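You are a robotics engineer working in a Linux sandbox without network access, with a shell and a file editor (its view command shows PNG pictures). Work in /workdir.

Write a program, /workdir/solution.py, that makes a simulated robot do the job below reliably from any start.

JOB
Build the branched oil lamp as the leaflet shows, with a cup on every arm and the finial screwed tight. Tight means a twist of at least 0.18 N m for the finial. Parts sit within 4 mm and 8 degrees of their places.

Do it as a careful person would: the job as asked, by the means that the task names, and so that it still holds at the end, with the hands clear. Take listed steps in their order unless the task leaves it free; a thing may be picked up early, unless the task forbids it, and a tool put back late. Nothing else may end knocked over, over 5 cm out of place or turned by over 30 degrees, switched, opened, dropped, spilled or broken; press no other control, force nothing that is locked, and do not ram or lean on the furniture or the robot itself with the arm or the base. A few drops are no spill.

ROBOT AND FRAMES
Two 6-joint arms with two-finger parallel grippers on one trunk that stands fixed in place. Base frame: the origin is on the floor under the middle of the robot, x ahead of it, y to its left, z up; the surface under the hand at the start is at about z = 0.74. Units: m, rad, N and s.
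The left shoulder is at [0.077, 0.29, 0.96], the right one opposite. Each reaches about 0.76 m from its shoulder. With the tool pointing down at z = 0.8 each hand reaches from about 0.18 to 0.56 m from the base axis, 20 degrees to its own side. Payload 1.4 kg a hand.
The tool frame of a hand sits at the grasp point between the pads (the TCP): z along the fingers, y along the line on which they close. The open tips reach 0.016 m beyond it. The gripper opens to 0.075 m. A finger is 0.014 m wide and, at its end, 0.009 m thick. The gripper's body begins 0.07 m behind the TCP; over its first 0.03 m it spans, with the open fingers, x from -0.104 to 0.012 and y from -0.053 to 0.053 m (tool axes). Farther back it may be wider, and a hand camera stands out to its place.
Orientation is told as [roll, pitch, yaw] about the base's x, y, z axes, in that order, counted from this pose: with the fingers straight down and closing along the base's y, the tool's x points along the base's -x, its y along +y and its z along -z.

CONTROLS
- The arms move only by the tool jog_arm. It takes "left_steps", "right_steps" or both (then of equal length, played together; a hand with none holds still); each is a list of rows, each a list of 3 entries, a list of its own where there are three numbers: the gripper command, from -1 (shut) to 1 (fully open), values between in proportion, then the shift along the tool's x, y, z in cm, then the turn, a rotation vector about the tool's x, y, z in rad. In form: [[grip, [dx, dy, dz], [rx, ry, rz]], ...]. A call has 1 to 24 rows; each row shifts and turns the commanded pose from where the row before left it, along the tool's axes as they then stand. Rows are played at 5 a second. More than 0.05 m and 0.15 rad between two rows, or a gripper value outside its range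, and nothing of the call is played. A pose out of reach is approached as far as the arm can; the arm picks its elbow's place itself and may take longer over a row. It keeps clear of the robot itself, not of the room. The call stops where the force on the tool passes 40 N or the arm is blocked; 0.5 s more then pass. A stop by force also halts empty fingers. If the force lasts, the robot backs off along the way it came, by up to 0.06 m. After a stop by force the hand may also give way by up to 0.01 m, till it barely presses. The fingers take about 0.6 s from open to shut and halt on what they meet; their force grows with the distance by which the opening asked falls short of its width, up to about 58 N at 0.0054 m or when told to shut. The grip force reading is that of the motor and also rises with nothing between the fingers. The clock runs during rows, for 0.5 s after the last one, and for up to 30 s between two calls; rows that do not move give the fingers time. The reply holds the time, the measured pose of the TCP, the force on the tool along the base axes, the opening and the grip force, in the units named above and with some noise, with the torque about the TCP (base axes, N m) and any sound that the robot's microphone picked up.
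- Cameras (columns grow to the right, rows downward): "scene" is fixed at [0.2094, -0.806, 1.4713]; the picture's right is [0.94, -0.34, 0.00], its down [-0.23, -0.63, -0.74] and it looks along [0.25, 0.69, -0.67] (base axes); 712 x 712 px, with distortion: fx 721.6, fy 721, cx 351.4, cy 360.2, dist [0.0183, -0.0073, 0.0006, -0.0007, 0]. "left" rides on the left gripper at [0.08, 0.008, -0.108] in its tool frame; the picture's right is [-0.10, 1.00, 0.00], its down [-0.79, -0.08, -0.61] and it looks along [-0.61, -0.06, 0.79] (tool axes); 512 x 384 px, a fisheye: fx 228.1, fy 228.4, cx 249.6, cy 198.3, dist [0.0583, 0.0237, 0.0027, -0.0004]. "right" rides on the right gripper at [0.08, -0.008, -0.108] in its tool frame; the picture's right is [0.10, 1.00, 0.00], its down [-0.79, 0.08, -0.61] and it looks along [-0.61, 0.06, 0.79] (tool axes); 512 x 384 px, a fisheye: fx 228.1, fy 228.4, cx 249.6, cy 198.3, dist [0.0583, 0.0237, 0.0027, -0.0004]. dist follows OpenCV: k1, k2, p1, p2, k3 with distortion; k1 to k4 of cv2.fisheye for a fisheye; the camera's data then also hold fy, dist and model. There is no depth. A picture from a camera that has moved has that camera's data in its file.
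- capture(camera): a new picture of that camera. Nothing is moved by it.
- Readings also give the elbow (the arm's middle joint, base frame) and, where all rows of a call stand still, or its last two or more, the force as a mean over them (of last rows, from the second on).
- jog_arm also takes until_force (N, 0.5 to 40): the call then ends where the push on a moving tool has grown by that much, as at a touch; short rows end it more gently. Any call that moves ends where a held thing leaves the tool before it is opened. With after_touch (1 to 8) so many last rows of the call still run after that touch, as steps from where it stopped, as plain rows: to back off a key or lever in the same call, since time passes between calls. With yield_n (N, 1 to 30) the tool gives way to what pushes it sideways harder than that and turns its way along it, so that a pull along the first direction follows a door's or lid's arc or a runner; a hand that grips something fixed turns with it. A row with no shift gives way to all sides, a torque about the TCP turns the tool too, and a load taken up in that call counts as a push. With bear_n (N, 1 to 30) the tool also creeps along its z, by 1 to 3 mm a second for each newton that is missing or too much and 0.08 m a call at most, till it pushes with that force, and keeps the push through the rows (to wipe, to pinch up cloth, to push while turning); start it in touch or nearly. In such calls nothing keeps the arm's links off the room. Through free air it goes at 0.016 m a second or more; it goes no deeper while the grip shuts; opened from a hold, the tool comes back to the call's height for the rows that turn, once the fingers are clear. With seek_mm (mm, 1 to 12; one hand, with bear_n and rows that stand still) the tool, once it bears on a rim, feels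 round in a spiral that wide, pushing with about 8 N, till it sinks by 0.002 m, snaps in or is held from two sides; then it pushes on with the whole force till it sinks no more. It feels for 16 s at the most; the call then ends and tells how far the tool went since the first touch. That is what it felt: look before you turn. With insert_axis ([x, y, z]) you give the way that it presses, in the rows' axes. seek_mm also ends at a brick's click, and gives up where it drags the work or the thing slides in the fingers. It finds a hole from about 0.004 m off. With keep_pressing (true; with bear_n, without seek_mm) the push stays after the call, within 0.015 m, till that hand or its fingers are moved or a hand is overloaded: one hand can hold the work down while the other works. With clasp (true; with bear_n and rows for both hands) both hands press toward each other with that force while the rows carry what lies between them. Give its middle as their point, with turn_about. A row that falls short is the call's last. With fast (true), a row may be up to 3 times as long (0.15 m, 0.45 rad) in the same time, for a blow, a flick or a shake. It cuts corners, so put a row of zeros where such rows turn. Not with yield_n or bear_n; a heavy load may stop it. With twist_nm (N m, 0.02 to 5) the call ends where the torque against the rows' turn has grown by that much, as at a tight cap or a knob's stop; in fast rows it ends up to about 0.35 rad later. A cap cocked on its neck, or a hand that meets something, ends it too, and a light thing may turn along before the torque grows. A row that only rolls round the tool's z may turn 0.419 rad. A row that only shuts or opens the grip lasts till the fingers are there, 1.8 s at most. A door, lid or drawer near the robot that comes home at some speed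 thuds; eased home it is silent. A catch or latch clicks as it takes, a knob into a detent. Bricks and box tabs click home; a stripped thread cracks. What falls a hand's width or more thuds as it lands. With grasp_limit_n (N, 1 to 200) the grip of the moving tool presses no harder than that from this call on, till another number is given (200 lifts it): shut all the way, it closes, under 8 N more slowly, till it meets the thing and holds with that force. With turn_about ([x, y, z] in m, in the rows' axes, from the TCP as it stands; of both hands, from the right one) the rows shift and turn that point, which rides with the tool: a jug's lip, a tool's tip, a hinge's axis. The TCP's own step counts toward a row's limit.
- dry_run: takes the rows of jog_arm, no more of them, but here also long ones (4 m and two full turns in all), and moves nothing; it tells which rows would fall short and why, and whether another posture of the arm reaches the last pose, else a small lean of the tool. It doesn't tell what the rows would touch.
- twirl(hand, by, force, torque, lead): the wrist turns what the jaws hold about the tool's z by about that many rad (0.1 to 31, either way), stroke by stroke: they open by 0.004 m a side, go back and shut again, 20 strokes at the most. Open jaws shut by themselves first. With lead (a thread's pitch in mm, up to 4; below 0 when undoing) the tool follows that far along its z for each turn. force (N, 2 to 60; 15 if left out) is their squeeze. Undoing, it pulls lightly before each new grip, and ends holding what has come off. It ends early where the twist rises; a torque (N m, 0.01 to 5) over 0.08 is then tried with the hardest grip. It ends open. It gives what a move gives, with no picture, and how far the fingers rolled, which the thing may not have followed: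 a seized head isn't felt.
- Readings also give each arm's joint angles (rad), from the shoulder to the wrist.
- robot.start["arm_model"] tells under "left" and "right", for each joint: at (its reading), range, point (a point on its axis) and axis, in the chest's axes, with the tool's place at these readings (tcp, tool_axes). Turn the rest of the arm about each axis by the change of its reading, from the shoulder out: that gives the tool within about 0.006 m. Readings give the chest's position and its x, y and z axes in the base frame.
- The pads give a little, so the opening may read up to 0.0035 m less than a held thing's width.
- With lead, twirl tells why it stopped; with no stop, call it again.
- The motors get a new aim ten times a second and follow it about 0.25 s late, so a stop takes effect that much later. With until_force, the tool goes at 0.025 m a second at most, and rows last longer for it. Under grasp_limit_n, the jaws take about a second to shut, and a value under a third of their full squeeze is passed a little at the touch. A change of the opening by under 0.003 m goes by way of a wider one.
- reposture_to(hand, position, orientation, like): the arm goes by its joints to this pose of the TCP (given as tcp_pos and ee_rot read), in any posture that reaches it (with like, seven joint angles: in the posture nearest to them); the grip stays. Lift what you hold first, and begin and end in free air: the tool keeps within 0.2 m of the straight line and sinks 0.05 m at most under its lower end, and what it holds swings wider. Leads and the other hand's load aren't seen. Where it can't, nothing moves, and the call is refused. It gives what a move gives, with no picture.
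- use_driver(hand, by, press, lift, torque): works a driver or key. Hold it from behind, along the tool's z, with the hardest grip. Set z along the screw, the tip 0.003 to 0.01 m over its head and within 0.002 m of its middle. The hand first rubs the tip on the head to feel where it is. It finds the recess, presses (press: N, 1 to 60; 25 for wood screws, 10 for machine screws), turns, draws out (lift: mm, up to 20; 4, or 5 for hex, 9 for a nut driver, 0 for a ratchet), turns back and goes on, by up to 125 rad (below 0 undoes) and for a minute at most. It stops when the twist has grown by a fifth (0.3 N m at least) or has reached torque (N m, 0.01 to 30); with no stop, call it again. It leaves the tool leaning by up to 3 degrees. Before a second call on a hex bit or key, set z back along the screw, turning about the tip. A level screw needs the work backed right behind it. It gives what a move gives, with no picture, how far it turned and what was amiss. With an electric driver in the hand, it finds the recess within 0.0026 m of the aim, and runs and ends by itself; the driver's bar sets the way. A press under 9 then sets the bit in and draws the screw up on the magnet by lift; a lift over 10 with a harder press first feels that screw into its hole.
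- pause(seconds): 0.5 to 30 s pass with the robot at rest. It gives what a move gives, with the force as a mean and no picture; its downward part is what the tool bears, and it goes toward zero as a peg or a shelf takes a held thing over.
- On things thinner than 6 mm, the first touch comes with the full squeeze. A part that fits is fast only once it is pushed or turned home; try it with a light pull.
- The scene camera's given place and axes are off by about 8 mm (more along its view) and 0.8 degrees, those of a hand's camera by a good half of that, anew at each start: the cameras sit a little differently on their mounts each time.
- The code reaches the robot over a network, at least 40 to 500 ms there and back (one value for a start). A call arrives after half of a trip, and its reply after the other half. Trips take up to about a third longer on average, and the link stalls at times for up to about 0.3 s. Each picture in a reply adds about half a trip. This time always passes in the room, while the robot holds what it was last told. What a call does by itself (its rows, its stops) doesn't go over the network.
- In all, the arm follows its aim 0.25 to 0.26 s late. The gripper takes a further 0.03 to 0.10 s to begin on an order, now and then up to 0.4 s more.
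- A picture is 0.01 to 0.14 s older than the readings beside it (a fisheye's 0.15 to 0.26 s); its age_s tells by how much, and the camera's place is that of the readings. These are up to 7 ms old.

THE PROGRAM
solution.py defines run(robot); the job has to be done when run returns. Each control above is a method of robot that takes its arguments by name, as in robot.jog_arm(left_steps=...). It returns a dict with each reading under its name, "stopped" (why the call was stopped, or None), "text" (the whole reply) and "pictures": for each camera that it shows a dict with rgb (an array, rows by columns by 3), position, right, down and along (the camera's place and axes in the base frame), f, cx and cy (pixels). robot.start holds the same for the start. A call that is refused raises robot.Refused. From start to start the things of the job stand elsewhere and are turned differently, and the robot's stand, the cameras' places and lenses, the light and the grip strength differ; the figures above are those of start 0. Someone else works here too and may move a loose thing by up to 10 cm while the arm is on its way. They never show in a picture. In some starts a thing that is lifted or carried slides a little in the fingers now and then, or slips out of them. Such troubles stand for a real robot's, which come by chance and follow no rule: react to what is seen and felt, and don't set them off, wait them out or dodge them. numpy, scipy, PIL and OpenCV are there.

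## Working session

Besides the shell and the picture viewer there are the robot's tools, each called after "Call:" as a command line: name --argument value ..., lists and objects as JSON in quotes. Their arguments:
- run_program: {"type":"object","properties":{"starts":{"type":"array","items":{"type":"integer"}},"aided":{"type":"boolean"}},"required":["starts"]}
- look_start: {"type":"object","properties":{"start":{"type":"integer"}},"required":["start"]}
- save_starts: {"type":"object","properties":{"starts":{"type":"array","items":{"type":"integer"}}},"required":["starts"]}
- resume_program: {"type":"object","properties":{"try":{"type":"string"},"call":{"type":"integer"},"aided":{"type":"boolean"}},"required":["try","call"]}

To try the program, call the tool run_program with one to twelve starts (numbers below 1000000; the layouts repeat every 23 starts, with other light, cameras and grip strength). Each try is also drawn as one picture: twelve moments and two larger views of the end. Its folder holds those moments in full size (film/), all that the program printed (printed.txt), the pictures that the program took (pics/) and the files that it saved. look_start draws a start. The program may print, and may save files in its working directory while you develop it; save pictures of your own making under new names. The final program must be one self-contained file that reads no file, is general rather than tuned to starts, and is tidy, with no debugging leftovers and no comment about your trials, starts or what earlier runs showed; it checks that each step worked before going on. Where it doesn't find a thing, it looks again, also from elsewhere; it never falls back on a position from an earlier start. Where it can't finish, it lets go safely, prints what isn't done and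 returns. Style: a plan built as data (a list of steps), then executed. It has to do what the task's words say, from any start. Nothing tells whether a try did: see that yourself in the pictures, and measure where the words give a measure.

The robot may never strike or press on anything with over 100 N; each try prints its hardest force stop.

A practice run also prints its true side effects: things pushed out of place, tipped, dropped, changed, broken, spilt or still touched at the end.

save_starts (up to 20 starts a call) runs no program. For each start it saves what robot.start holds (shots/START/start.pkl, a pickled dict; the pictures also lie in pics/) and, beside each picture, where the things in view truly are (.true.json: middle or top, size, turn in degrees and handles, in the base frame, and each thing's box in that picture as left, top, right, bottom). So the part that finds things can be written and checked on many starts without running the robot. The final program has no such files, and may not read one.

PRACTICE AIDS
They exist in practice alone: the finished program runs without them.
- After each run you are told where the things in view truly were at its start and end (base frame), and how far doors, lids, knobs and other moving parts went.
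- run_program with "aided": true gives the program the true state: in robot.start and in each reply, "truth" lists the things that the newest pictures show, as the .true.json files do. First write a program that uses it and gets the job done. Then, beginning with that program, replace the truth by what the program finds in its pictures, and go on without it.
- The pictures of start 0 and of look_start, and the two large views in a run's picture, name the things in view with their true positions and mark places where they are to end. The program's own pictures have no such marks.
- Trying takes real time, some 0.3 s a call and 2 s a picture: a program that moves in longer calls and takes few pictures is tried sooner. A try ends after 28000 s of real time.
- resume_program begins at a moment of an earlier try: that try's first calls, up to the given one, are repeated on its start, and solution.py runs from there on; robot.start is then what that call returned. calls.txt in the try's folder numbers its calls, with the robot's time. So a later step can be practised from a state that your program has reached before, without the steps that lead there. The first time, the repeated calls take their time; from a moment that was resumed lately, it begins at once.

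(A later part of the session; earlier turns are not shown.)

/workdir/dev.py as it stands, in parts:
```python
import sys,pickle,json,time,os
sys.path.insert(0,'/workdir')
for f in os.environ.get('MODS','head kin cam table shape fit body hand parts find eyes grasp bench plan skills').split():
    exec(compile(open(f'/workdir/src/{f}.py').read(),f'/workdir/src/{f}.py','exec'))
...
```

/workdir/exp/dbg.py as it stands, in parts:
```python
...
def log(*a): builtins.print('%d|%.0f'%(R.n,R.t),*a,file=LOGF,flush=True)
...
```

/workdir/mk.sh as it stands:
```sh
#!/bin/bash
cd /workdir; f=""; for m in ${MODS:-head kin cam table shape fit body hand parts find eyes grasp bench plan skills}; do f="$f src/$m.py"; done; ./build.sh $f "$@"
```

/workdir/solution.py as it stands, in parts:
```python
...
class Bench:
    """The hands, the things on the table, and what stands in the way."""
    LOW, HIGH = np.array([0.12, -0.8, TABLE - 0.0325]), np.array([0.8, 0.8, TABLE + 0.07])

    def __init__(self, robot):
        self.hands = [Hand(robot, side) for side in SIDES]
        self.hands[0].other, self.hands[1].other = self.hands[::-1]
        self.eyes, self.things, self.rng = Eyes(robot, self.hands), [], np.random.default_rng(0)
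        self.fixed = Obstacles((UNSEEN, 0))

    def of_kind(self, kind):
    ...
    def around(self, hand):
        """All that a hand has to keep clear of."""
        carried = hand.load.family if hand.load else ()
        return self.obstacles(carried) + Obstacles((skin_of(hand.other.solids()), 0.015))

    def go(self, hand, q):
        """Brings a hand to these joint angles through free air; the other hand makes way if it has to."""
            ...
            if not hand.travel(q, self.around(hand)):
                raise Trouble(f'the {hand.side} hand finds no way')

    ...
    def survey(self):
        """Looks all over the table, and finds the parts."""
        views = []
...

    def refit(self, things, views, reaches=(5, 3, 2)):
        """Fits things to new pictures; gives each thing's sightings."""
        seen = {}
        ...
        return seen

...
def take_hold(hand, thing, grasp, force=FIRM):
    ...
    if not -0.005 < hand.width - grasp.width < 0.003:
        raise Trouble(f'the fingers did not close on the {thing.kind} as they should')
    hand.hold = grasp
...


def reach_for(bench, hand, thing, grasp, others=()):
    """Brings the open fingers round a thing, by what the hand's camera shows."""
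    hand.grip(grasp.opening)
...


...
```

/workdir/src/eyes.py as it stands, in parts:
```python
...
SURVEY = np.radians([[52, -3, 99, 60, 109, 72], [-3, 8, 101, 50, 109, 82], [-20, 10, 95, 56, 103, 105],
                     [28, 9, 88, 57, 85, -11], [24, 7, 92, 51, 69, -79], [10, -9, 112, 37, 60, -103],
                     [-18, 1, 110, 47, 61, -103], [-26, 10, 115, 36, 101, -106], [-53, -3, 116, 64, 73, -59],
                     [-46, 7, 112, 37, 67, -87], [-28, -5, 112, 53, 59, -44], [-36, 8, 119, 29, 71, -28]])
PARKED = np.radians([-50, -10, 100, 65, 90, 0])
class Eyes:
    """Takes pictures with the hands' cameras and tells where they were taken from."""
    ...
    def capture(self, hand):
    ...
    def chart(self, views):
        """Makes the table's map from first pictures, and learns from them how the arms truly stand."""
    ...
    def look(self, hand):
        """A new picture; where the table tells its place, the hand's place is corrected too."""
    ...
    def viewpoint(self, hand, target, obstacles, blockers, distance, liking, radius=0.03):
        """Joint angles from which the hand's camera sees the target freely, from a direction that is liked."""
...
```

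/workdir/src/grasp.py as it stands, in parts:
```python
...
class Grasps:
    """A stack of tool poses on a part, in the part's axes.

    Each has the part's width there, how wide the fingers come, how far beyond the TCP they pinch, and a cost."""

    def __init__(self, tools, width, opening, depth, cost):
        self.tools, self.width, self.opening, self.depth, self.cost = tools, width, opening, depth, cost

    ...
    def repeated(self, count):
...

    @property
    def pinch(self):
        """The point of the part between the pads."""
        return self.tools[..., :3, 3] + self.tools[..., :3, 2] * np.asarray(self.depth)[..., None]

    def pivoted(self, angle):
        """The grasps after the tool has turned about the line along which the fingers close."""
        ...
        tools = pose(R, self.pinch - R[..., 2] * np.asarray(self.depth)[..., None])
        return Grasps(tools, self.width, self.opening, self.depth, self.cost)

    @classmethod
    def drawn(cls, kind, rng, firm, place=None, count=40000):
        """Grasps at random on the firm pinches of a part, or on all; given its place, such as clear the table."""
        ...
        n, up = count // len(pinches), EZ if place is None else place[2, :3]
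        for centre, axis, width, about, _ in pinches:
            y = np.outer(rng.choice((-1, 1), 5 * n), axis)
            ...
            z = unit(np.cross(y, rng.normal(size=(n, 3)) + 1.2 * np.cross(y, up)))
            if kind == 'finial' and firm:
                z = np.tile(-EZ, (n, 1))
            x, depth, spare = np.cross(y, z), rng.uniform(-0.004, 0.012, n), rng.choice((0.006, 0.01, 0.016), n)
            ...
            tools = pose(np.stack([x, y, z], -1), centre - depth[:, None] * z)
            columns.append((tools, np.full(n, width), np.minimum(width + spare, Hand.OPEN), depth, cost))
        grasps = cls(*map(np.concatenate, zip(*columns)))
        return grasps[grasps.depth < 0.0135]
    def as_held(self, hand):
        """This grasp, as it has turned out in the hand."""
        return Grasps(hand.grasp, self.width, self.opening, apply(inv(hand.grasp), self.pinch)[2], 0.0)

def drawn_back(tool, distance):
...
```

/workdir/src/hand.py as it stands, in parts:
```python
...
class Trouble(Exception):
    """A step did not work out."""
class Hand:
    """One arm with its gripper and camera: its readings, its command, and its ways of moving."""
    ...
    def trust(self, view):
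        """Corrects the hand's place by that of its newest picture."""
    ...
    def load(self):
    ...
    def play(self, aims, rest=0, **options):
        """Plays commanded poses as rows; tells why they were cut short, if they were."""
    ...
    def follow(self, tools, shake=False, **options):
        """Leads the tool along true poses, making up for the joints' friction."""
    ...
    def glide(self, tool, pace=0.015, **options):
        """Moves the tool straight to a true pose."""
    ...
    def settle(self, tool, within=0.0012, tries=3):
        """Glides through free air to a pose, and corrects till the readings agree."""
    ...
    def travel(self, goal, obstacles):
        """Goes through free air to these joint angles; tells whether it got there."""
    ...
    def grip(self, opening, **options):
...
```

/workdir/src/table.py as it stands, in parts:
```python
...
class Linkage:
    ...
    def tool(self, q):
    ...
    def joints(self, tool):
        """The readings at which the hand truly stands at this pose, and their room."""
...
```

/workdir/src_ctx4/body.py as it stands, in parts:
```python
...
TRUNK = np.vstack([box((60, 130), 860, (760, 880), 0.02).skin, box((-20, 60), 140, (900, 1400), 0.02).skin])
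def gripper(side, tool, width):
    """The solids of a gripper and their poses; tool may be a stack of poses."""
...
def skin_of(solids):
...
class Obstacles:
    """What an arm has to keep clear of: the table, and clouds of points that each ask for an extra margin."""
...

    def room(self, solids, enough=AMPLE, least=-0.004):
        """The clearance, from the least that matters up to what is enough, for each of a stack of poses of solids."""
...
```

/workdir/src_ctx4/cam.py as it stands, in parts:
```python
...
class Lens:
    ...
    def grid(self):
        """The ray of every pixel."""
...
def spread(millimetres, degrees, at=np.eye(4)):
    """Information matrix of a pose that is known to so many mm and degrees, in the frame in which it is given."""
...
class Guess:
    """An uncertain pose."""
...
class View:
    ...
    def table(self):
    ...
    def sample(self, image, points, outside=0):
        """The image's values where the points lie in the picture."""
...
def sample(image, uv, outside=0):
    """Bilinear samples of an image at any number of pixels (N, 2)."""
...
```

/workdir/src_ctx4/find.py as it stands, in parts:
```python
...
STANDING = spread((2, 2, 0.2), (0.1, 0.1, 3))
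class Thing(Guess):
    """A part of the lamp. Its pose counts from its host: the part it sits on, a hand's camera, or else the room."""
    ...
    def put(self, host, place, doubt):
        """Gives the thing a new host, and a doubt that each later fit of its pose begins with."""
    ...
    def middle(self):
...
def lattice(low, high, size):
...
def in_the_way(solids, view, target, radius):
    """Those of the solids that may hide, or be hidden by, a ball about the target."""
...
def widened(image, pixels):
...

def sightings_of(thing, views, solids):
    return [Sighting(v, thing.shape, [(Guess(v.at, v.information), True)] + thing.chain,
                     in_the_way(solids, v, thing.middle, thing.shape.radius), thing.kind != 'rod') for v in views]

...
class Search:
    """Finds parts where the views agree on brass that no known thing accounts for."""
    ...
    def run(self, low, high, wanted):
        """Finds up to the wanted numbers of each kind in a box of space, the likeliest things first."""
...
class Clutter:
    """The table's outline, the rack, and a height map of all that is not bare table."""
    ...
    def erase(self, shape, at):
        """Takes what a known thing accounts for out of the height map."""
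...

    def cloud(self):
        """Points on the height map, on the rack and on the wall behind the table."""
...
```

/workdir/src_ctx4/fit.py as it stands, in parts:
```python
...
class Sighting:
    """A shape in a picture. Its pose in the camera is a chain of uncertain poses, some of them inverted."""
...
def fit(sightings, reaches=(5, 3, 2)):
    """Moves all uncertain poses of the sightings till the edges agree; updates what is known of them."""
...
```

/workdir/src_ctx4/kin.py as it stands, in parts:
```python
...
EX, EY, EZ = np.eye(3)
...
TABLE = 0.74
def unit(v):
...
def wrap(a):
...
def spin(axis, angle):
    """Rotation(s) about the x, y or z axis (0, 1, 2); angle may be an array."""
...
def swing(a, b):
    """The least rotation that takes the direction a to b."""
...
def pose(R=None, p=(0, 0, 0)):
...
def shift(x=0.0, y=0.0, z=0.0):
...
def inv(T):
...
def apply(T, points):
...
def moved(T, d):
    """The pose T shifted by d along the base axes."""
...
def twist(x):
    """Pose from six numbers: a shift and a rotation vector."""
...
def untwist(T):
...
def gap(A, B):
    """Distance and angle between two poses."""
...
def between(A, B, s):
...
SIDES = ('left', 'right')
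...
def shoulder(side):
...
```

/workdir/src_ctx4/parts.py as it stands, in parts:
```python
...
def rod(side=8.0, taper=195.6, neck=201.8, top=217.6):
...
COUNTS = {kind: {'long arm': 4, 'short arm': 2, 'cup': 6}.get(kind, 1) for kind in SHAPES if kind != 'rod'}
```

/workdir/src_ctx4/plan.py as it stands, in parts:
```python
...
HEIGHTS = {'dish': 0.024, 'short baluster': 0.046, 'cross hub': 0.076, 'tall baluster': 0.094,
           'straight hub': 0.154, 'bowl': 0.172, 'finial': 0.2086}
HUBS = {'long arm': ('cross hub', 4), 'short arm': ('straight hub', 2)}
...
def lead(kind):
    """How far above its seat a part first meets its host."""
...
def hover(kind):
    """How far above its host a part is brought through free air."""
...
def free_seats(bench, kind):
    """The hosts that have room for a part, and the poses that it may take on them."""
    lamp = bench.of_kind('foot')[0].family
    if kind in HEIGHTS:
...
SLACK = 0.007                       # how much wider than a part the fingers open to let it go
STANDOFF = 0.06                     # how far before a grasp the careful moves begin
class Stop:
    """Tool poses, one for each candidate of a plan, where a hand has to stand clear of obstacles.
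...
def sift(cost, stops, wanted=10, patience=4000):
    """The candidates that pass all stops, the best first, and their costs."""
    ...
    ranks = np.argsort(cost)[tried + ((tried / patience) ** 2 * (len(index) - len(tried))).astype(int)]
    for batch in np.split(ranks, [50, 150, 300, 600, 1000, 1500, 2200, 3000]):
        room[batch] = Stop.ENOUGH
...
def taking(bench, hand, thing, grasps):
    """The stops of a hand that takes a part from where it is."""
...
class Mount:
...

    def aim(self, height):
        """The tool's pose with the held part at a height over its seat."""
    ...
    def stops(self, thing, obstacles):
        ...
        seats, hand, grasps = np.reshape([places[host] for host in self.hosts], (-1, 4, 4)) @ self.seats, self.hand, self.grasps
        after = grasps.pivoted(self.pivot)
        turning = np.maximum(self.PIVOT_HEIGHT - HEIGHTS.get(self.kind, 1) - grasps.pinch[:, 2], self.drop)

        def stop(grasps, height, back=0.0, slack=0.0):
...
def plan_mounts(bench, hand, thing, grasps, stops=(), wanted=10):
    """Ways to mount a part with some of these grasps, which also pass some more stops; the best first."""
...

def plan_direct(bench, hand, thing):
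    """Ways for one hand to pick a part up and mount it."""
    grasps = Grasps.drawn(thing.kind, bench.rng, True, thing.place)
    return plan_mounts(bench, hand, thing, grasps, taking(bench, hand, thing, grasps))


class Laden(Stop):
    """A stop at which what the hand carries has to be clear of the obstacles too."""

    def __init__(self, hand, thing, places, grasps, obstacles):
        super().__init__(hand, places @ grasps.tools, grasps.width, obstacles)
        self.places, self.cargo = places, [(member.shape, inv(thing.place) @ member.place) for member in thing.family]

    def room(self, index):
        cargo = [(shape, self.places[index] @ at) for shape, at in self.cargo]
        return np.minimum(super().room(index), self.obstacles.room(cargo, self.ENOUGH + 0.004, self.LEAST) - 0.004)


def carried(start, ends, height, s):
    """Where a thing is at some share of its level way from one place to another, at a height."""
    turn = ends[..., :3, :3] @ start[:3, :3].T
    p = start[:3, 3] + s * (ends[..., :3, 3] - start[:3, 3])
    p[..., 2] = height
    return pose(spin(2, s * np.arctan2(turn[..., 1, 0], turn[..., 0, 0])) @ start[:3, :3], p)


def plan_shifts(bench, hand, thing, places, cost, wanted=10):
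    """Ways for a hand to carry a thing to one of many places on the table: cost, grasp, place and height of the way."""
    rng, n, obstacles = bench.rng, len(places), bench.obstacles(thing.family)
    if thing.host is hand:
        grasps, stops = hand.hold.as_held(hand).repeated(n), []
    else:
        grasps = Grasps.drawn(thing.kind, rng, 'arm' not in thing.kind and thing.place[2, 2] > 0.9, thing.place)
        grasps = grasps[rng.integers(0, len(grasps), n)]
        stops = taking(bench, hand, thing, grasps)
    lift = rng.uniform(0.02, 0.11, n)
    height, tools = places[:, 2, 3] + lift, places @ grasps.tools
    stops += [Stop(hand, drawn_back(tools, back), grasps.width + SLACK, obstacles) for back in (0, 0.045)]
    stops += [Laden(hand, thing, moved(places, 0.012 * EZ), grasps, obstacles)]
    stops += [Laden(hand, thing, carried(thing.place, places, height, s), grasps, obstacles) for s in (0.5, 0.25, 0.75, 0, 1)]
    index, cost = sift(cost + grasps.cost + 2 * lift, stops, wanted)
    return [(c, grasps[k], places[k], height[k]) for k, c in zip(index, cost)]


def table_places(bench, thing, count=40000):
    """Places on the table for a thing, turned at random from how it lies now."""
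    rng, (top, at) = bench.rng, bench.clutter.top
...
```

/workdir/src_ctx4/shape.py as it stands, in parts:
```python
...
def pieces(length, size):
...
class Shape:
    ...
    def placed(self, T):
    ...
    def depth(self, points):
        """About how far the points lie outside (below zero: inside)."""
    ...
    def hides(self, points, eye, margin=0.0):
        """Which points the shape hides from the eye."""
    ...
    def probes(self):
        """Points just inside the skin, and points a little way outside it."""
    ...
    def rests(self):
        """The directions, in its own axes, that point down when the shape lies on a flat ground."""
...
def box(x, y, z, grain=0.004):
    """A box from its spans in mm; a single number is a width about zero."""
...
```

```bash
cd /workdir; python3 - <<'E'
s=open('src/plan.py').read()
a=s.index("class Laden(Stop)")
s=s[:a]+'''class Laden(Stop):
    """A stop at which the part in the hand has to be clear of the obstacles too."""

    def __init__(self, hand, thing, places, grasps, obstacles):
        super().__init__(hand, places @ grasps.tools, grasps.width, obstacles)
        self.places, self.shape = places, thing.shape

    def room(self, index):
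        cargo = self.obstacles.room([(self.shape, self.places[index])], self.ENOUGH + 0.004, self.LEAST)
        return np.minimum(super().room(index), cargo - 0.004)


def any_grasps(bench, hand, thing, count):
    """Grasps by which a part can be lifted, or the one by which it is held; and the stops on the way to them."""
    if thing.host is hand:
        return hand.hold.as_held(hand).repeated(count), []
    grasps = Grasps.drawn(thing.kind, bench.rng, False, thing.place)
    return grasps, taking(bench, hand, thing, grasps)


def plan_passes(bench, giver, thing, takes):
    """Ways to pass a part from hand to hand in the air: cost, the giver's grasp, the taker's, and the part's place."""
    (gives, stops), passes = any_grasps(bench, giver, thing, 1), []
    for take in takes:
        bulk = [solid for back in (0, 0.015, 0.03, STANDOFF) for width in (take.width, take.opening)
                for solid in gripper(giver.other.side, drawn_back(take.tools, back), width)]
        near = Obstacles((skin_of(bulk), 0.001), table=False)
        apart = [Stop(giver, drawn_back(gives.tools, back), gives.width + SLACK, near) for back in (0, 0.015, 0.04)]
        for k, cost in list(zip(*sift(gives.cost, apart[:1] + stops + apart[1:], 4, 1500)))[:3]:
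            passes += [(cost + extra, gives[k], take, place) for extra, place in meeting(bench, giver, thing, gives[k], take)]
            if passes:
                return passes
    return []


def meeting(bench, giver, thing, give, take, n=20000):
    """The best place, with its cost, at which both hands can hold a part at once; if there is one."""
    rng, taker, obstacles = bench.rng, giver.other, bench.obstacles([thing])
    R, middles = Rotation.random(n, rng).as_matrix(), rng.uniform((0.28, -0.1, 0.08), (0.52, 0.2, 0.22), (n, 3))
    places = pose(R, middles + TABLE * EZ - R @ thing.shape.middle)
    stops = [Stop(hand, drawn_back(places @ grasp.tools, back), np.full(n, grasp.opening), obstacles.wider(0.012))
             for hand, grasp, back in ((taker, take, 0), (giver, give, 0.05), (taker, take, STANDOFF))]
    stops.append(Laden(giver, thing, places, give.repeated(n), obstacles.wider(0.012)))
    for k, cost in zip(*sift(4 * middles[:, 2], stops, 5, 600)):
        q = {hand: hand.joints(places[k] @ grasp.tools)[0] for hand, grasp in ((giver, give), (taker, take))}
        limbs = {hand: Obstacles((skin_of(hand.solids(q[hand])), 0), table=False) for hand in q}
        if all(limbs[hand.other].room(hand.solids(q[hand][None])[8:])[0] > 0.02 for hand in q):
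            return [(cost, places[k])]
    return []


# ---------------------------------------------------------------- making room

def workplace(bench):
    """Where the lamp is best built: the right hand reaches all its seats there, and the left hand the cups'."""
    shape, at = bench.clutter.top
    spots = np.c_[np.arange(0.36, 0.5, 0.002), np.full(70, -0.11), np.full(70, TABLE)]
    rims = spots[:, None] + 0.074 * spin(2, np.arange(12) * np.pi / 6)[:, :, 0] - 0.02 * EZ
    return spots[(shape.depth(apply(inv(at), rims)) < 0).all(1).argmax()]


def leeway(bench, points):
    """How far the points lie outside the room that the lamp needs: round the workplace, and on its way there."""
    start, end, points = bench.lamp.at[:2, 3], workplace(bench)[:2], points[..., :2]
    way = end - start
    nearest = start + np.clip((points - start) @ way / (way @ way + 1e-9), 0, 1)[..., None] * way
    return np.minimum(np.linalg.norm(points - end, axis=-1) - 0.115, np.linalg.norm(points - nearest, axis=-1) - 0.088)


def resting_places(bench, thing, sides, count):
    """Free places on the table for a part, handy for one of these hands: their poses, leans and costs.

    An arm is laid on its side, or leant over so far that it lies down by itself; the other parts stand."""
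    rng, (top, at), shape = bench.rng, bench.clutter.top, thing.shape
    spots = rng.uniform((0.2, -0.62, TABLE), (0.62, 0.62, TABLE), (20000, 3))
    others = np.vstack([skin_of(bench.solids([thing])), bench.clutter.points])
    free = cKDTree(others[:, :2]).query(spots[:, :2])[0] - shape.radius
    edge = (top.skin[:, :2].max(0) - np.abs(apply(inv(at), spots)[:, :2])).min(1) - shape.radius
    aside = leeway(bench, spots) - shape.radius
    far = np.min([np.abs(np.linalg.norm((spots - shoulder(side))[:, :2], axis=1) - 0.34) for side in sides], 0)
    cost = 12 * np.maximum(far - 0.06, 0) + 25 * np.maximum(0.05 - free, 0) + 15 * np.maximum(0.06 - aside, 0)
    cost += np.linalg.norm(spots - thing.middle, axis=1) + 20 * np.maximum(0.04 - edge, 0)
    usable = np.nonzero((free > 0.008) & (edge > 0.005) & (aside > 0.01))[0]
    chosen = usable[np.argsort(cost[usable])][(len(usable) * rng.random(count) ** 3).astype(int)]
    R, leans = spin(2, rng.uniform(-np.pi, np.pi, count)), np.zeros(count)
    if thing.kind in HUBS:
        side, leans = rng.integers(0, 2, count), np.maximum(rng.uniform(-0.8, 0.9, count), 0)
        R = R @ np.array([swing(down, -EZ) for down in shape.rests[:2]])[side]
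        R = R @ spin(0, np.sign(shape.rests[side, 1]) * leans)
    p = spots[chosen] - R @ shape.middle
    p[:, 2] = TABLE - (R[:, 2] @ shape.skin[ConvexHull(shape.skin).vertices].T).min(1)
    return pose(R, p), leans, cost[chosen] + leans


def plan_stagings(bench, hand, thing, sides):
    """Ways for a hand to put a part somewhere handier: cost, grasp, place, and how far it leans there."""
    (grasps, stops), obstacles = any_grasps(bench, hand, thing, 1), bench.obstacles([thing])
    index, cost = sift(grasps.cost, stops, 15) if stops else ([0], np.zeros(1))
    if not len(index):
        return []
    which = bench.rng.integers(0, len(index), 30000)
    grasps, (places, leans, extra) = grasps[index][which], resting_places(bench, thing, sides, len(which))
    stops = [Stop(hand, drawn_back(moved(places, 0.002 * EZ) @ grasps.tools, back), grasps.width + SLACK, obstacles)
             for back in (0, 0.045)] + [Laden(hand, thing, moved(places, 0.03 * EZ), grasps, obstacles)]
    return [(c, grasps[k], places[k], leans[k]) for k, c in zip(*sift(cost[which] + extra, stops, 5))]


def plan_slides(bench, hand):
    """Ways for a hand to slide the lamp to the workplace by its rod: cost, grasp and the place where it ends."""
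    foot, obstacles = bench.lamp, bench.obstacles(bench.lamp.family)
    grasps = Grasps.drawn('foot', bench.rng, True, foot.at)
    turn = bench.rng.uniform(-0.7, 0.7, len(grasps))
    ends = pose(spin(2, turn) @ foot.at[:3, :3], workplace(bench))
    askew = wrap(4 * (np.arctan2(ends[:, 1, 0], ends[:, 0, 0]) - 0.45)) / 4
    halfway = pose(spin(2, turn / 2) @ foot.at[:3, :3], (foot.at[:3, 3] + workplace(bench)) / 2)
    stops = taking(bench, hand, foot, grasps) + [
        Stop(hand, drawn_back(places @ grasps.tools, back), grasps.width + SLACK, obstacles.wider(0.006))
        for places, back in ((ends, 0), (ends, 0.045), (halfway, 0))]
    cost = grasps.cost + 12 * grasps.pinch[:, 2] + 0.5 * np.abs(turn) + 3 * askew ** 2
    return [(c, grasps[k], ends[k]) for k, c in zip(*sift(cost, stops, 5))]
'''
s=s.replace("lamp = bench.of_kind('foot')[0].family","lamp = bench.lamp.family")
s=s.replace("np.split(ranks, [50, 150, 300, 600, 1000, 1500, 2200, 3000])","np.split(ranks, [50, 150, 300, 600, 1000, 1500, 2200, 3000])")
s=s.replace('''def plan_direct(bench, hand, thing):
    """Ways for one hand to pick a part up and mount it."""
''','''def plan_direct(bench, hand, thing):
    """Ways for one hand to mount a part, after picking it up if it has not yet."""
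    if thing.host is hand:
        return plan_mounts(bench, hand, thing, hand.hold.as_held(hand).repeated(4000)) if hand.hold.firm else []
''')
open('src/plan.py','w').write(s)

def sub(p,*pairs):
    s=open(p).read()
    for a,b in pairs:
        assert a in s,(p,a)
        s=s.replace(a,b)
    open(p,'w').write(s)
sub('src/grasp.py',
("how far beyond the TCP they pinch, and a cost.","how far beyond the TCP they pinch, a cost,\n    and whether it is firm."),
("depth, cost):\n        self.tools, self.width, self.opening, self.depth, self.cost = tools, width, opening, depth, cost",
 "depth, cost, firm):\n        self.tools, self.width, self.opening, self.depth, self.cost, self.firm = tools, width, opening, depth, cost, firm"),
("self.depth, self.cost)\n","self.depth, self.cost, self.firm)\n"),
("for centre, axis, width, about, _ in pinches","for centre, axis, width, about, sure in pinches"),
("if kind == 'finial' and firm:\n                z = np.tile(-EZ, (n, 1))","if kind == 'finial' and firm:\n                z = np.tile(-EZ, (n, 1))"),
("depth, cost))\n        grasps","depth, cost, np.full(n, firm)))\n        grasps"),
("self.pinch)[2], 0.0)","self.pinch)[2], 0.0, self.firm)"),
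("for centre, axis, width, about, sure in pinches","for centre, axis, width, about, _ in pinches"))
sub('src/body.py',('''    def room(self, solids''','''    def wider(self, margin):
        wider = Obstacles(table=self.table)
        wider.clouds = [(tree, extra + margin) for tree, extra in self.clouds]
        return wider

    def room(self, solids'''))
E
cat > src/bench.py <<'E'


# ---------------------------------------------------------------- what is known of the table

UNSEEN = np.vstack([box((250, 650), (-300, 200), (950, 958), 0.02).skin, box((200, 700), 1600, (810, 815), 0.03).skin,
                    box((0, 400), 1600, (0, 5), 0.03).placed(pose(spin(1, -1.08), (0.64, 0, 0.76))).skin])
SPOTS = np.array([(x, y, TABLE) for x in (0.36, 0.6) for y in (-0.45, -0.15, 0.15, 0.45)])
WIDE = (8, 5, 3, 2)


def borne_out(sightings):
    """The share of a fitted thing's edges that the pictures show; a half where too little of it can be seen."""
    return (sum(s.support * s.count for s in sightings) + 6) / (sum(s.count for s in sightings) + 12)


class Bench:
    """The hands, the things on the table, and what stands in the way."""
    LOW, HIGH = np.array([0.12, -0.8, TABLE - 0.0325]), np.array([0.8, 0.8, TABLE + 0.07])

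    def __init__(self, robot):
        self.hands = [Hand(robot, side) for side in SIDES]
        self.hands[0].other, self.hands[1].other = self.hands[::-1]
        self.eyes, self.things, self.rng = Eyes(robot, self.hands), [], np.random.default_rng(0)
        self.fixed, self.lamp, self.last_seen = Obstacles((UNSEEN, 0)), None, []

    def loose(self, kind=None):
        """The parts that are not on the lamp."""
        return [thing for thing in self.things if thing not in self.lamp.family and kind in (None, thing.kind)]

    def missing(self):
        return {kind: count - sum(thing.kind == kind for thing in self.things) for kind, count in COUNTS.items()}

    def solids(self, without=()):
        return [thing.solid for thing in self.things if thing not in without]

    def obstacles(self, without=()):
        return self.fixed + Obstacles((skin_of(self.solids(without)), 0), (TRUNK, 0.015))

    def around(self, hand):
        """All that a hand has to keep clear of."""
        return self.obstacles(hand.guests) + Obstacles((skin_of(hand.other.solids()), 0.015))

    def go(self, hand, tool):
        """Brings a hand to a pose through free air; the other hand makes way if it has to."""
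        q = hand.joints(tool)[0]
        crowded = Obstacles((skin_of(hand.other.solids()), 0), table=False).room(hand.solids(q[None]))[0] < 0.025
        if crowded and not hand.other.load or not hand.travel(q, self.around(hand)):
            self.park(hand.other)
            if not hand.travel(q, self.around(hand)):
                raise Trouble(f'the {hand.side} hand finds no way')

    def park(self, hand):
        if np.abs(hand.q - PARKED).max() > 0.1:
            hand.travel(PARKED, self.around(hand))

    def watch(self, hand, target, liking, distance=0.13, radius=0.03, avoid=Obstacles()):
        """A picture of a point from a direction that is liked; none if the hand finds no place for it."""
        obstacles = self.around(hand) + avoid
        blockers = [(shape, at) for shape, at in self.solids() + hand.other.solids() + self.clutter.rack
                    if shape.depth(apply(inv(at), target)) > 0.012]
        for q, _ in zip(self.eyes.viewpoint(hand, target, obstacles, blockers, distance, liking, radius), range(3)):
            if hand.travel(q, obstacles):
                return [self.eyes.look(hand)]
        return []

    def look_round(self, target, bearings, rise, distance, radius):
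        """Pictures of a point by the nearer hand, from several bearings about its own."""
        hand = min(self.hands, key=lambda hand: np.linalg.norm(shoulder(hand.side) - target))
        toward, views = unit((shoulder(hand.side) - target) * (1, 1, 0)), []
        self.park(hand.other)
        for bearing in bearings:
            liked = unit(spin(2, bearing) @ toward + rise * EZ)
            views += self.watch(hand, target, lambda directions: 6 * directions @ liked, distance, radius)
        return views

    def survey(self):
        """Looks all over the table, and finds the parts."""
        views = []
        for hand in self.hands:
            self.park(hand.other)
            views += [self.eyes.capture(hand) for q in SURVEY if hand.travel(q, self.around(hand))]
        self.park(self.hands[-1])
        views = self.eyes.chart(views)
        self.clutter = Clutter(views)
        self.search(views, self.LOW, self.HIGH)

    def search(self, views, low, high):
        """Finds missing parts in a box of space."""
        for thing in Search(views, self.solids(), self.clutter).run(low, high, self.missing()):
            self.clutter.erase(*thing.solid)
            if thing.kind == 'foot':
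                if self.lamp is None:
                    self.lamp = thing
                    Thing('rod', thing.at).put(thing, thing.at, spread(0.2, 0.1))
                self.lamp.at = pose(self.lamp.at[:3, :3], np.r_[thing.at[:2, 3], TABLE])
                self.things += self.lamp.family
                self.align_lamp()
            else:
                self.things.append(thing)
        self.clutter.update()
        self.fixed = Obstacles((self.clutter.points, 0.002))

    def find_missing(self):
        """Looks for missing parts where they were last seen, and then all over the table."""
        near = self.last_seen or [SPOTS.mean(0)]
        for spot in self.last_seen + sorted(SPOTS, key=lambda spot: np.linalg.norm(spot - near, axis=1).min()):
            if any(self.missing().values()):
                views = self.look_round(spot, (-1.3, -0.5, 0.0, 0.5, 1.3), 1.2, 0.22, 0.1)
                reach = np.array([0.19, 0.19, 1.0])
                self.search(views, np.maximum(spot - reach, self.LOW), np.minimum(spot + reach, self.HIGH))
        self.last_seen = []

    def lose(self, thing):
        """Gives up the belief of where a thing is. The lamp keeps its parts, to be found again as a whole."""
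        self.last_seen.append(np.r_[thing.middle[:2], TABLE])
        self.things = [other for other in self.things if other not in thing.family]
        thing.put(None, thing.place, thing.doubt)

    def align_lamp(self):
        """Looks at the lamp from three sides to learn which way the faces of its rod stand."""
        foot, family, tries = self.lamp, self.lamp.family, []
        views = self.look_round(apply(foot.at, 0.16 * EZ), (-0.6, 0.0, 0.6), 0.4, 0.11, 0.03)
        start = [thing.at for thing in family]
        for yaw in np.radians(np.arange(0, 90 if len(family) < 6 else 360, 15)):
            for thing, at in zip(family, start):
                thing.at, thing.information = at, thing.doubt
            foot.at, foot.information = start[0] @ pose(spin(2, yaw)), spread((3, 3, 0.2), (0.1, 0.1, 10))
            sightings = [s for thing in family if thing.kind == 'rod' or thing.kind in HUBS
                         for s in sightings_of(thing, views, self.solids([thing]))]
            fit(sightings, WIDE)
            tries.append((sum(s.support for s in sightings), foot.at))
        for thing, at in zip(family, start):
            thing.at = at
        foot.at = max(tries, key=lambda entry: entry[0])[1]

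    def refit(self, things, views, reaches=(5, 3, 2)):
        """Fits things to new pictures; gives each thing's sightings."""
        seen = {}
        for thing in things:
            for link, _ in thing.chain:
                link.information = getattr(link, 'doubt', link.information)
            others = self.solids([thing])
            seen[thing] = [Sighting(view, thing.shape, [(view, True)] + thing.chain,
                                    in_the_way(others, view, thing.middle, thing.shape.radius), thing.kind != 'rod')
                           for view in views]
        fit([s for sightings in seen.values() for s in sightings], reaches)
        for hand in self.hands:
            if hand.view in views and (hand.view.q == hand.q).all():
                hand.trust(hand.view)
        return seen

    def confirm(self, thing, views):
        """Fits a thing to new pictures, from more first guesses if it seems to have shifted; tells whether it is there."""
        start, tries = thing.at, []
        doubt = np.linalg.cholesky(np.linalg.inv(thing.doubt))
        for attempt in range(16):
            thing.at = start @ twist(doubt @ self.rng.normal(0, 2.0 if attempt else 0, 6))
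            sightings = sightings_of(thing, views, self.solids([thing]), fixed=True)
            thing.information = thing.doubt
            fit(sightings, WIDE)
            tries.append((borne_out(sightings) + 0.1 * (attempt == 0), thing.at))
            if tries[0][0] > 0.7:
                break
        thing.at = max(tries, key=lambda entry: entry[0])[1]
        return borne_out(self.refit([thing], views, (3, 2))[thing]) > 0.4

    def gone(self, view):
        """The things on the table that a picture should show, and does not."""
        brass, eye = widened(view.evidence, 2), view.at[:3, 3]
        screens = self.clutter.rack + [self.clutter.top] + [thing.solid for thing in self.things if thing.kind == 'rod']
        for thing in self.things:
            if thing.host is None and np.linalg.norm(thing.middle - eye) < 0.35:
                points = apply(thing.place, thing.shape.probes[0])
                shown = view.sample(view.clear, points) > 0.9
                for shape, at in screens:
                    shown &= ~shape.hides(apply(inv(at), points), apply(inv(at), eye))
                if shown.sum() > 40 and view.sample(brass, points[shown]).mean() < -0.3:
                    yield thing
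E
cat > src/skills.py <<'E'


# ---------------------------------------------------------------- taking and putting

FIRM, LIGHT = 30, 12                # grip forces
SEATED = spread((0.6, 0.6, 1.5), (2, 2, 4))


def in_hand(hand, thing, place):
    """Makes a thing the hand's own. Between the pads it may slide and swing, but hardly across them."""
    thing.put(hand, place, spread((2, 0.7, 2), (1, 4, 1), inv(hand.tool) @ place))


def reach_for(bench, hand, thing, grasp):
    """Brings the open fingers round a thing, by what the hand's camera shows."""
    hand.grip(grasp.opening)
    bench.go(hand, drawn_back(thing.place @ grasp.tools, STANDOFF))
    for back in (0.02, 0.0):
        view = bench.eyes.look(hand)
        gone = [] if thing.host else list(bench.gone(view))
        if thing not in gone and not bench.confirm(thing, [view] + [hand.other.view] * bool(thing.host)):
            gone.append(thing)
        for lost in gone:
            if not lost.host:
                bench.lose(lost)
        if gone:
            raise Trouble(f'the {gone[0].kind} is not where it was')
        if thing is bench.lamp:
            bench.refit(thing.family[:2], [view])
        hand.settle(drawn_back(thing.place @ grasp.tools, back), 0.002 if back else 0.0012)


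def take_hold(hand, thing, grasp, force=FIRM):
    pinch = apply(inv(hand.tool) @ thing.place, grasp.pinch)
    place = moved(thing.place, -pinch[1] * hand.tool[:3, 1])
    hand.grip(0.0, grasp_limit_n=force)
    if not -0.005 < hand.width - grasp.width < 0.003:
        hand.grip(grasp.opening)
        hand.glide(drawn_back(hand.tool, STANDOFF))
        raise Trouble(f'the fingers did not close on the {thing.kind} as they should')
    hand.hold = grasp
    in_hand(hand, thing, place)


def check_hold(bench, hand, others=()):
    """Makes sure that a hand still holds its part, and finds how the part sits in the fingers."""
    thing = hand.load
    if hand.width < 0.003:
        bench.lose(thing)
        raise Trouble(f'the {thing.kind} slipped out of the fingers')
    if not bench.confirm(thing, [bench.eyes.look(hand), *others]):
        raise Trouble(f'the {thing.kind} does not sit in the fingers as it should')


def pick(bench, hand, thing, grasp):
    reach_for(bench, hand, thing, grasp)
    take_hold(hand, thing, grasp)
    hand.glide(moved(hand.tool, 0.04 * EZ))
    check_hold(bench, hand)


def let_go(hand, host, place, doubt):
    hand.grip(hand.hold.width + SLACK)
    hand.load.put(host, place, doubt)
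    hand.glide(drawn_back(hand.tool, 0.045))


def put_down(bench, hand, place, lean):
    thing = hand.load
    bench.go(hand, moved(place, 0.03 * EZ) @ hand.grasp)
    check_hold(bench, hand)
    hand.settle(moved(place, 0.006 * EZ) @ hand.grasp, 0.002)
    hand.glide(moved(place, -0.002 * EZ) @ hand.grasp, 0.004)
    if thing.kind in HUBS:
        touch = thing.shape.skin[(thing.shape.skin @ place[2, :3]).argmin()]
        place = place @ shift(*touch) @ pose(spin(0, np.sign(place[2, 1]) * lean)) @ shift(*-touch)
        place[2, 3] = TABLE - (thing.shape.skin @ place[2, :3]).min()
    let_go(hand, None, place, spread(3, 4) if thing.kind in HUBS else STANDING)
    if not bench.confirm(thing, [bench.eyes.look(hand)]):
        bench.lose(thing)
        bench.find_missing()


def slide(bench, hand, grasp, goal):
    """Slides the lamp over the table by its rod, taking a part of its weight."""
    foot = bench.lamp
    reach_for(bench, hand, foot, grasp)
    take_hold(hand, foot, grasp, 200)
    for _ in range(2):
        start = foot.place
        hand.follow([moved(between(start, goal, s), 0.008 * EZ) @ hand.grasp
                     for s in np.linspace(0, 1, 3 + pieces(gap(start, goal)[0], 0.01))])
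        goal = moved(goal, (workplace(bench) - foot.place[:3, 3]) * (1, 1, 0))
    hand.glide(hand.tool)
    place = foot.place
    let_go(hand, None, pose(swing(place[:3, 2], EZ) @ place[:3, :3], np.r_[place[:2, 3], TABLE]), STANDING)
    bench.align_lamp()


def hand_over(bench, giver, take, place):
    taker, thing = giver.other, giver.load
    bench.go(giver, place @ giver.grasp)
    check_hold(bench, giver)
    reach_for(bench, taker, thing, take)
    take_hold(taker, thing, take)
    giver.grip(giver.hold.width + SLACK)
    giver.glide(drawn_back(giver.tool, 0.05))
    check_hold(bench, taker, [bench.eyes.look(giver)])
    bench.park(giver)


# ---------------------------------------------------------------- mounting

def across(hand, target, rise=0.4):
    """A liking for low lines of sight that cross that of a hand's camera."""
    own = unit((hand.place[:3, 3] - target) * (1, 1, 0))
    return lambda directions: -2.5 * (directions @ own) ** 2 - 4 * (directions[:, 2] - rise) ** 2


def line_up(bench, way):
    """Brings a held part just over its seat by what the cameras show. The other hand watches an arm's peg."""
    hand, host, thing, top = way.hand, way.hosts, way.hand.load, lead(way.kind)
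    bench.go(hand, way.aim(top + hover(way.kind)))
    watched = []
    if way.kind in HUBS:
        mouth = (host.place @ way.seats)[:3, 3] + 0.006 * EZ
        tools = (way.aim(top), way.aim(0), drawn_back(way.aim(0), 0.045))
        path = skin_of([solid for tool in tools for solid in hand.solids(hand.joints(tool)[0])])
        watched = bench.watch(hand.other, mouth, across(hand, mouth), 0.12, 0.04, Obstacles((path, 0.015)))
    check_hold(bench, hand, watched)
    for height in (0.004, 0.003, 0.003, 0.003, None):
        seen = bench.refit([thing, host], [hand.view] + watched)
        if borne_out(seen[host]) < 0.3:
            raise Trouble(f'the {host.kind} is not where it was')
        off = apply(inv(host.place @ way.seats) @ thing.place, -0.0157 * EZ * (way.kind in HUBS))
        log('  off', untwist(inv(host.place @ way.seats) @ thing.place) * U - [0, 0, top * 1000, 0, 0, 0])
        if height is None or height < 0.004 and np.hypot(*off[:2]) < 0.001:
            break
        hand.settle(way.aim(top + height), 0.001)
        watched = [bench.eyes.look(hand.other) for _ in watched]
        bench.eyes.look(hand)


def sink(way, height, pace=0.01):
    """Lowers a part to a height over its seat; tells how far short of that it is held up."""
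    hand = way.hand
    hand.glide(way.aim(height), pace, shake=True, until_force=15)
    return hand.tool[2, 3] - way.aim(height)[2, 3]


def feel_in(hand, force=10, seek=4):
    axis = hand.tool[:3, :3].T @ -EZ
    return hand.play([], 2, bear_n=force, seek_mm=seek, insert_axis=axis.tolist())


def plug(bench, way):
    """Puts an arm's peg into its socket, or a cup on its pin."""
    if sink(way, lead(way.kind) - 0.006, 0.003) > 0.003 or sink(way, -0.002, 0.003) > 0.005:
        feel_in(way.hand)


def thread(bench, way):
    """Lowers a part down the rod."""
    hand, thing, top = way.hand, way.hand.load, lead(way.kind)
    for height in (top - 0.012, top - 0.03):
        if sink(way, height, 0.005) > 0.006:
            hand.glide(way.aim(top + hover(way.kind)))
            raise Trouble(f'the {way.kind} does not go on the rod')
    if way.pivot:
        sink(way, way.turning)
        place, grasp = thing.place, hand.hold.as_held(hand)
        hand.grip(0.0, grasp_limit_n=LIGHT)
        hand.follow([place @ grasp.pivoted(s * way.pivot).tools for s in np.linspace(0, 1, 12)])
        hand.grip(0.0, grasp_limit_n=FIRM)
        in_hand(hand, thing, place)
        check_hold(bench, hand)
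    sink(way, way.drop - 0.001)


def seat(bench, way):
    """Mounts the part that a hand holds, lets it go, and checks that it sits right."""
    hand, host, thing = way.hand, way.hosts, way.hand.load
    line_up(bench, way)
    (thread if way.kind in HEIGHTS else plug)(bench, way)
    log('  end', untwist(inv(host.place @ way.seats) @ thing.place) * U)
    let_go(hand, host, host.place @ way.seats, SEATED)
    there = bench.confirm(thing, [bench.eyes.look(hand)])
    log('  seated', there, untwist(inv(way.seats) @ thing.at) * U)
    if not there:
        bench.lose(thing)
        raise Trouble(f'the {way.kind} does not sit on the {host.kind}')
E
cat > src/job.py <<'E'


# ---------------------------------------------------------------- the steps of the job

def cheapest(plans):
    return min(plans, key=lambda plan: plan[0], default=None)


def stage(bench, thing, sides):
    """Puts a part in a free place that is handy for one of these hands; tells whether there was a way."""
    if thing.host is None:
        best = cheapest((cost, hand, grasp) for hand in bench.hands
                        for cost, grasp, _, _ in plan_stagings(bench, hand, thing, sides))
        if not best:
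            return False
        pick(bench, best[1], thing, best[2])
    best = cheapest(plan_stagings(bench, thing.host, thing, sides))
    if not best:
        raise Trouble(f'there is no room to put the {thing.kind} down')
    put_down(bench, thing.host, *best[2:])
    return True


def handy_for(kind):
    """The hands that a part is best left for: arms reach the right hand by way of the left one."""
    return SIDES[:1] if kind in HUBS else SIDES if kind == 'cup' else SIDES[1:]


def find_parts(bench):
    if bench.eyes.map is None:
        bench.survey()
    bench.find_missing()
    if bench.missing()['foot']:
        raise Trouble('the foot is not to be seen')


def place_foot(bench):
    """Clears the workplace and the way there, and slides the foot to it."""
    for _ in range(16):
        things = sorted(bench.loose(), key=lambda thing: (thing.host is None, leeway(bench, thing.middle)))
        if not any(stage(bench, thing, handy_for(thing.kind)) for thing in things
                   if thing.host or leeway(bench, skin_of([thing.solid])).min() < 0):
            break
    if np.linalg.norm(bench.lamp.at[:3, 3] - workplace(bench)) > 0.012:
        best = cheapest((cost, hand, grasp, end) for hand in bench.hands for cost, grasp, end in plan_slides(bench, hand))
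        if not best:
            raise Trouble('neither hand can slide the foot')
        slide(bench, *best[1:])
    if np.linalg.norm(bench.lamp.at[:3, 3] - workplace(bench)) > 0.02:
        raise Trouble('the foot has not come to its place')


def best_pass(bench, thing):
    """The best way to bring a part to its seat by way of both hands, with the hand that has it first."""
    for giver in [thing.host] if thing.host else sorted(
            bench.hands, key=lambda hand: np.linalg.norm(shoulder(hand.side) - thing.middle)):
        grasps, stops = any_grasps(bench, giver, thing, 1)
        if not stops or len(sift(grasps.cost, stops, 1, 1500)[0]):
            mounts = plan_mounts(bench, giver.other, thing, Grasps.drawn(thing.kind, bench.rng, True), wanted=5)
            for plan in plan_passes(bench, giver, thing, [way.grasps for _, way in mounts[:2]]):
                return giver, *plan[1:]
    return None


def advance(bench, thing):
    """Takes a part one move further on a way to its seat; tells whether there was such a way."""
    direct = cheapest(plan for hand in bench.hands if thing.host in (None, hand) for plan in plan_direct(bench, hand, thing))
    if direct:
        way = direct[1]
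        seat(bench, way) if thing.host else pick(bench, way.hand, thing, way.grasps)
        return True
    passing = (thing.kind in HUBS or thing.place[2, 2] < 0.9 or thing.host) and best_pass(bench, thing)
    if passing:
        giver, give, take, place = passing
        hand_over(bench, giver, take, place) if thing.host else pick(bench, giver, thing, give)
    return bool(passing)


def mount(bench, kind, count):
    """Brings the number of parts of a kind on the lamp up to this count."""
    for _ in range(8):
        if sum(thing.kind == kind for thing in bench.lamp.family) >= count:
            return
        things = [hand.load for hand in bench.hands if hand.load] or sorted(
            bench.loose(kind), key=lambda thing: np.linalg.norm(thing.middle - bench.lamp.middle))
        sides = SIDES[:1] if kind in HUBS else SIDES[1:]
        if not any(advance(bench, thing) for thing in things) and not any(stage(bench, thing, sides) for thing in things):
            raise Trouble(f'no {kind} can be taken')
    raise Trouble(f'the {kind} does not get to its seat')


PLAN = [('find the parts', find_parts, ()), ('place the foot', place_foot, ())] + [
    (f'mount {kind} {count}' if COUNTS[kind] > 1 else f'mount the {kind}', mount, (kind, count)) for kind, counts in (
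        ('dish', [1]), ('short baluster', [1]), ('cross hub', [1]), ('long arm', [1, 2, 3, 4]), ('cup', [1, 2, 3, 4]),
        ('tall baluster', [1]), ('straight hub', [1]), ('short arm', [1, 2]), ('cup', [5, 6]), ('bowl', [1]),
        ('finial', [1])) for count in counts]


def attempt(bench, name, step, arguments):
    """Carries out a step, trying again where something goes wrong; tells whether it is done."""
    for _ in range(5):
        try:
            if bench.last_seen:
                bench.find_missing()
            step(bench, *arguments)
            return True
        except Trouble as trouble:
            print(f'{name}: {trouble}')
    return False
E
python3 - <<'E'
def sub(p,*pairs):
    s=open(p).read()
    for a,b in pairs:
        assert a in s,(p,a)
        s=s.replace(a,b)
    open(p,'w').write(s)
import os; os.chdir('/workdir')
s=open('src/find.py').read(); a=s.index("    def cloud(self)")
s=s[:a]+'''    def update(self):
        """Renews the points on the height map, on the rack and on the wall behind the table."""
        back = self.grid[self.bare][:, 0].max()
        height = self.height * ndimage.binary_opening(self.height > 0, np.ones((3, 3)))
        doubtful = ndimage.binary_opening(height > 0, np.ones((9, 9))) & (self.grid[..., 0] > back - 0.16) & (height < 0.15)
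        height = np.maximum(height, 0.2 * ndimage.binary_dilation(doubtful, np.ones((9, 9))))
        height = ndimage.maximum_filter(height, 2)[::2, ::2]
        lowest, points = ndimage.minimum_filter(height, 3), [skin_of(self.rack)]
        for below in np.arange(0, 0.3, 0.008):
            side = (height > 0) & (height - below > lowest - 0.004)
            points.append(self.grid[::2, ::2][side] + np.outer(height[side] - below, EZ))
        self.points = np.vstack(points + [lattice((back, -0.9, TABLE), (back + 0.001, 0.9, 1.4), 0.03).reshape(-1, 3)])
'''
open('src/find.py','w').write(s)
sub('src/find.py',('''def sightings_of(thing, views, solids):
    return [Sighting(v, thing.shape, [(Guess(v.at, v.information), True)] + thing.chain,
''','''def sightings_of(thing, views, solids, fixed=False):
    """Sightings whose fit leaves the views where they are; if fixed, also the thing's hosts."""
    chain = thing.chain
    if fixed:
        chain = [(Guess(thing.host.place, spread(0.3, 0.1)), False)] * bool(thing.host) + chain[-1:] if thing.host else chain
    return [Sighting(v, thing.shape, [(Guess(v.at, v.information), True)] + chain,
'''))
sub('src/find.py',('''    chain = thing.chain
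    if fixed:
        chain = [(Guess(thing.host.place, spread(0.3, 0.1)), False)] * bool(thing.host) + chain[-1:] if thing.host else chain
''','''    chain = [(Guess(thing.host.place, spread(0.3, 0.1)), False), (thing, False)] if fixed and thing.host else thing.chain
'''))
sub('src/plan.py',('''    def aim(self, height):''','''    @property
    def turning(self):
        """The height over its seat at which the hand pivots about the part."""
        return np.maximum(self.PIVOT_HEIGHT - HEIGHTS.get(self.kind, 1) - self.grasps.pinch[..., 2], self.drop)

    def aim(self, height):'''),
('''        after = grasps.pivoted(self.pivot)
        turning = np.maximum(self.PIVOT_HEIGHT - HEIGHTS.get(self.kind, 1) - grasps.pinch[:, 2], self.drop)
''','''        after, turning = grasps.pivoted(self.pivot), self.turning
'''))
sub('mk.sh',("plan skills}","plan skills job}")); sub('dev.py',("plan skills'","plan skills job'"))
E
cat lg.py
```

```text
LENSES={}
def mkview(e):
    d=e['view']; f,c,k=d['lens']
    p=dict(rgb=d['rgb'],f=f[0],fy=f[1],cx=c[0],cy=c[1],dist=k,model='fisheye'); v=View(p,LENSES.setdefault((f[0],c[0]),Lens(p)),d['at'],e['side']); v.information=d['information']; v.q,v.way=d['q'],d['way']
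    v.hidden=np.unpackbits(d['hidden']).reshape(384,512).astype(bool); v.located=d['located']; v.e=e; v.tag=e['tag']; return v
def loadlog(p):
    D=pickle.load(open(p if p.endswith('pkl') else p+'/log.pkl','rb')); return [mkview(e) for e in D['log']],D
```

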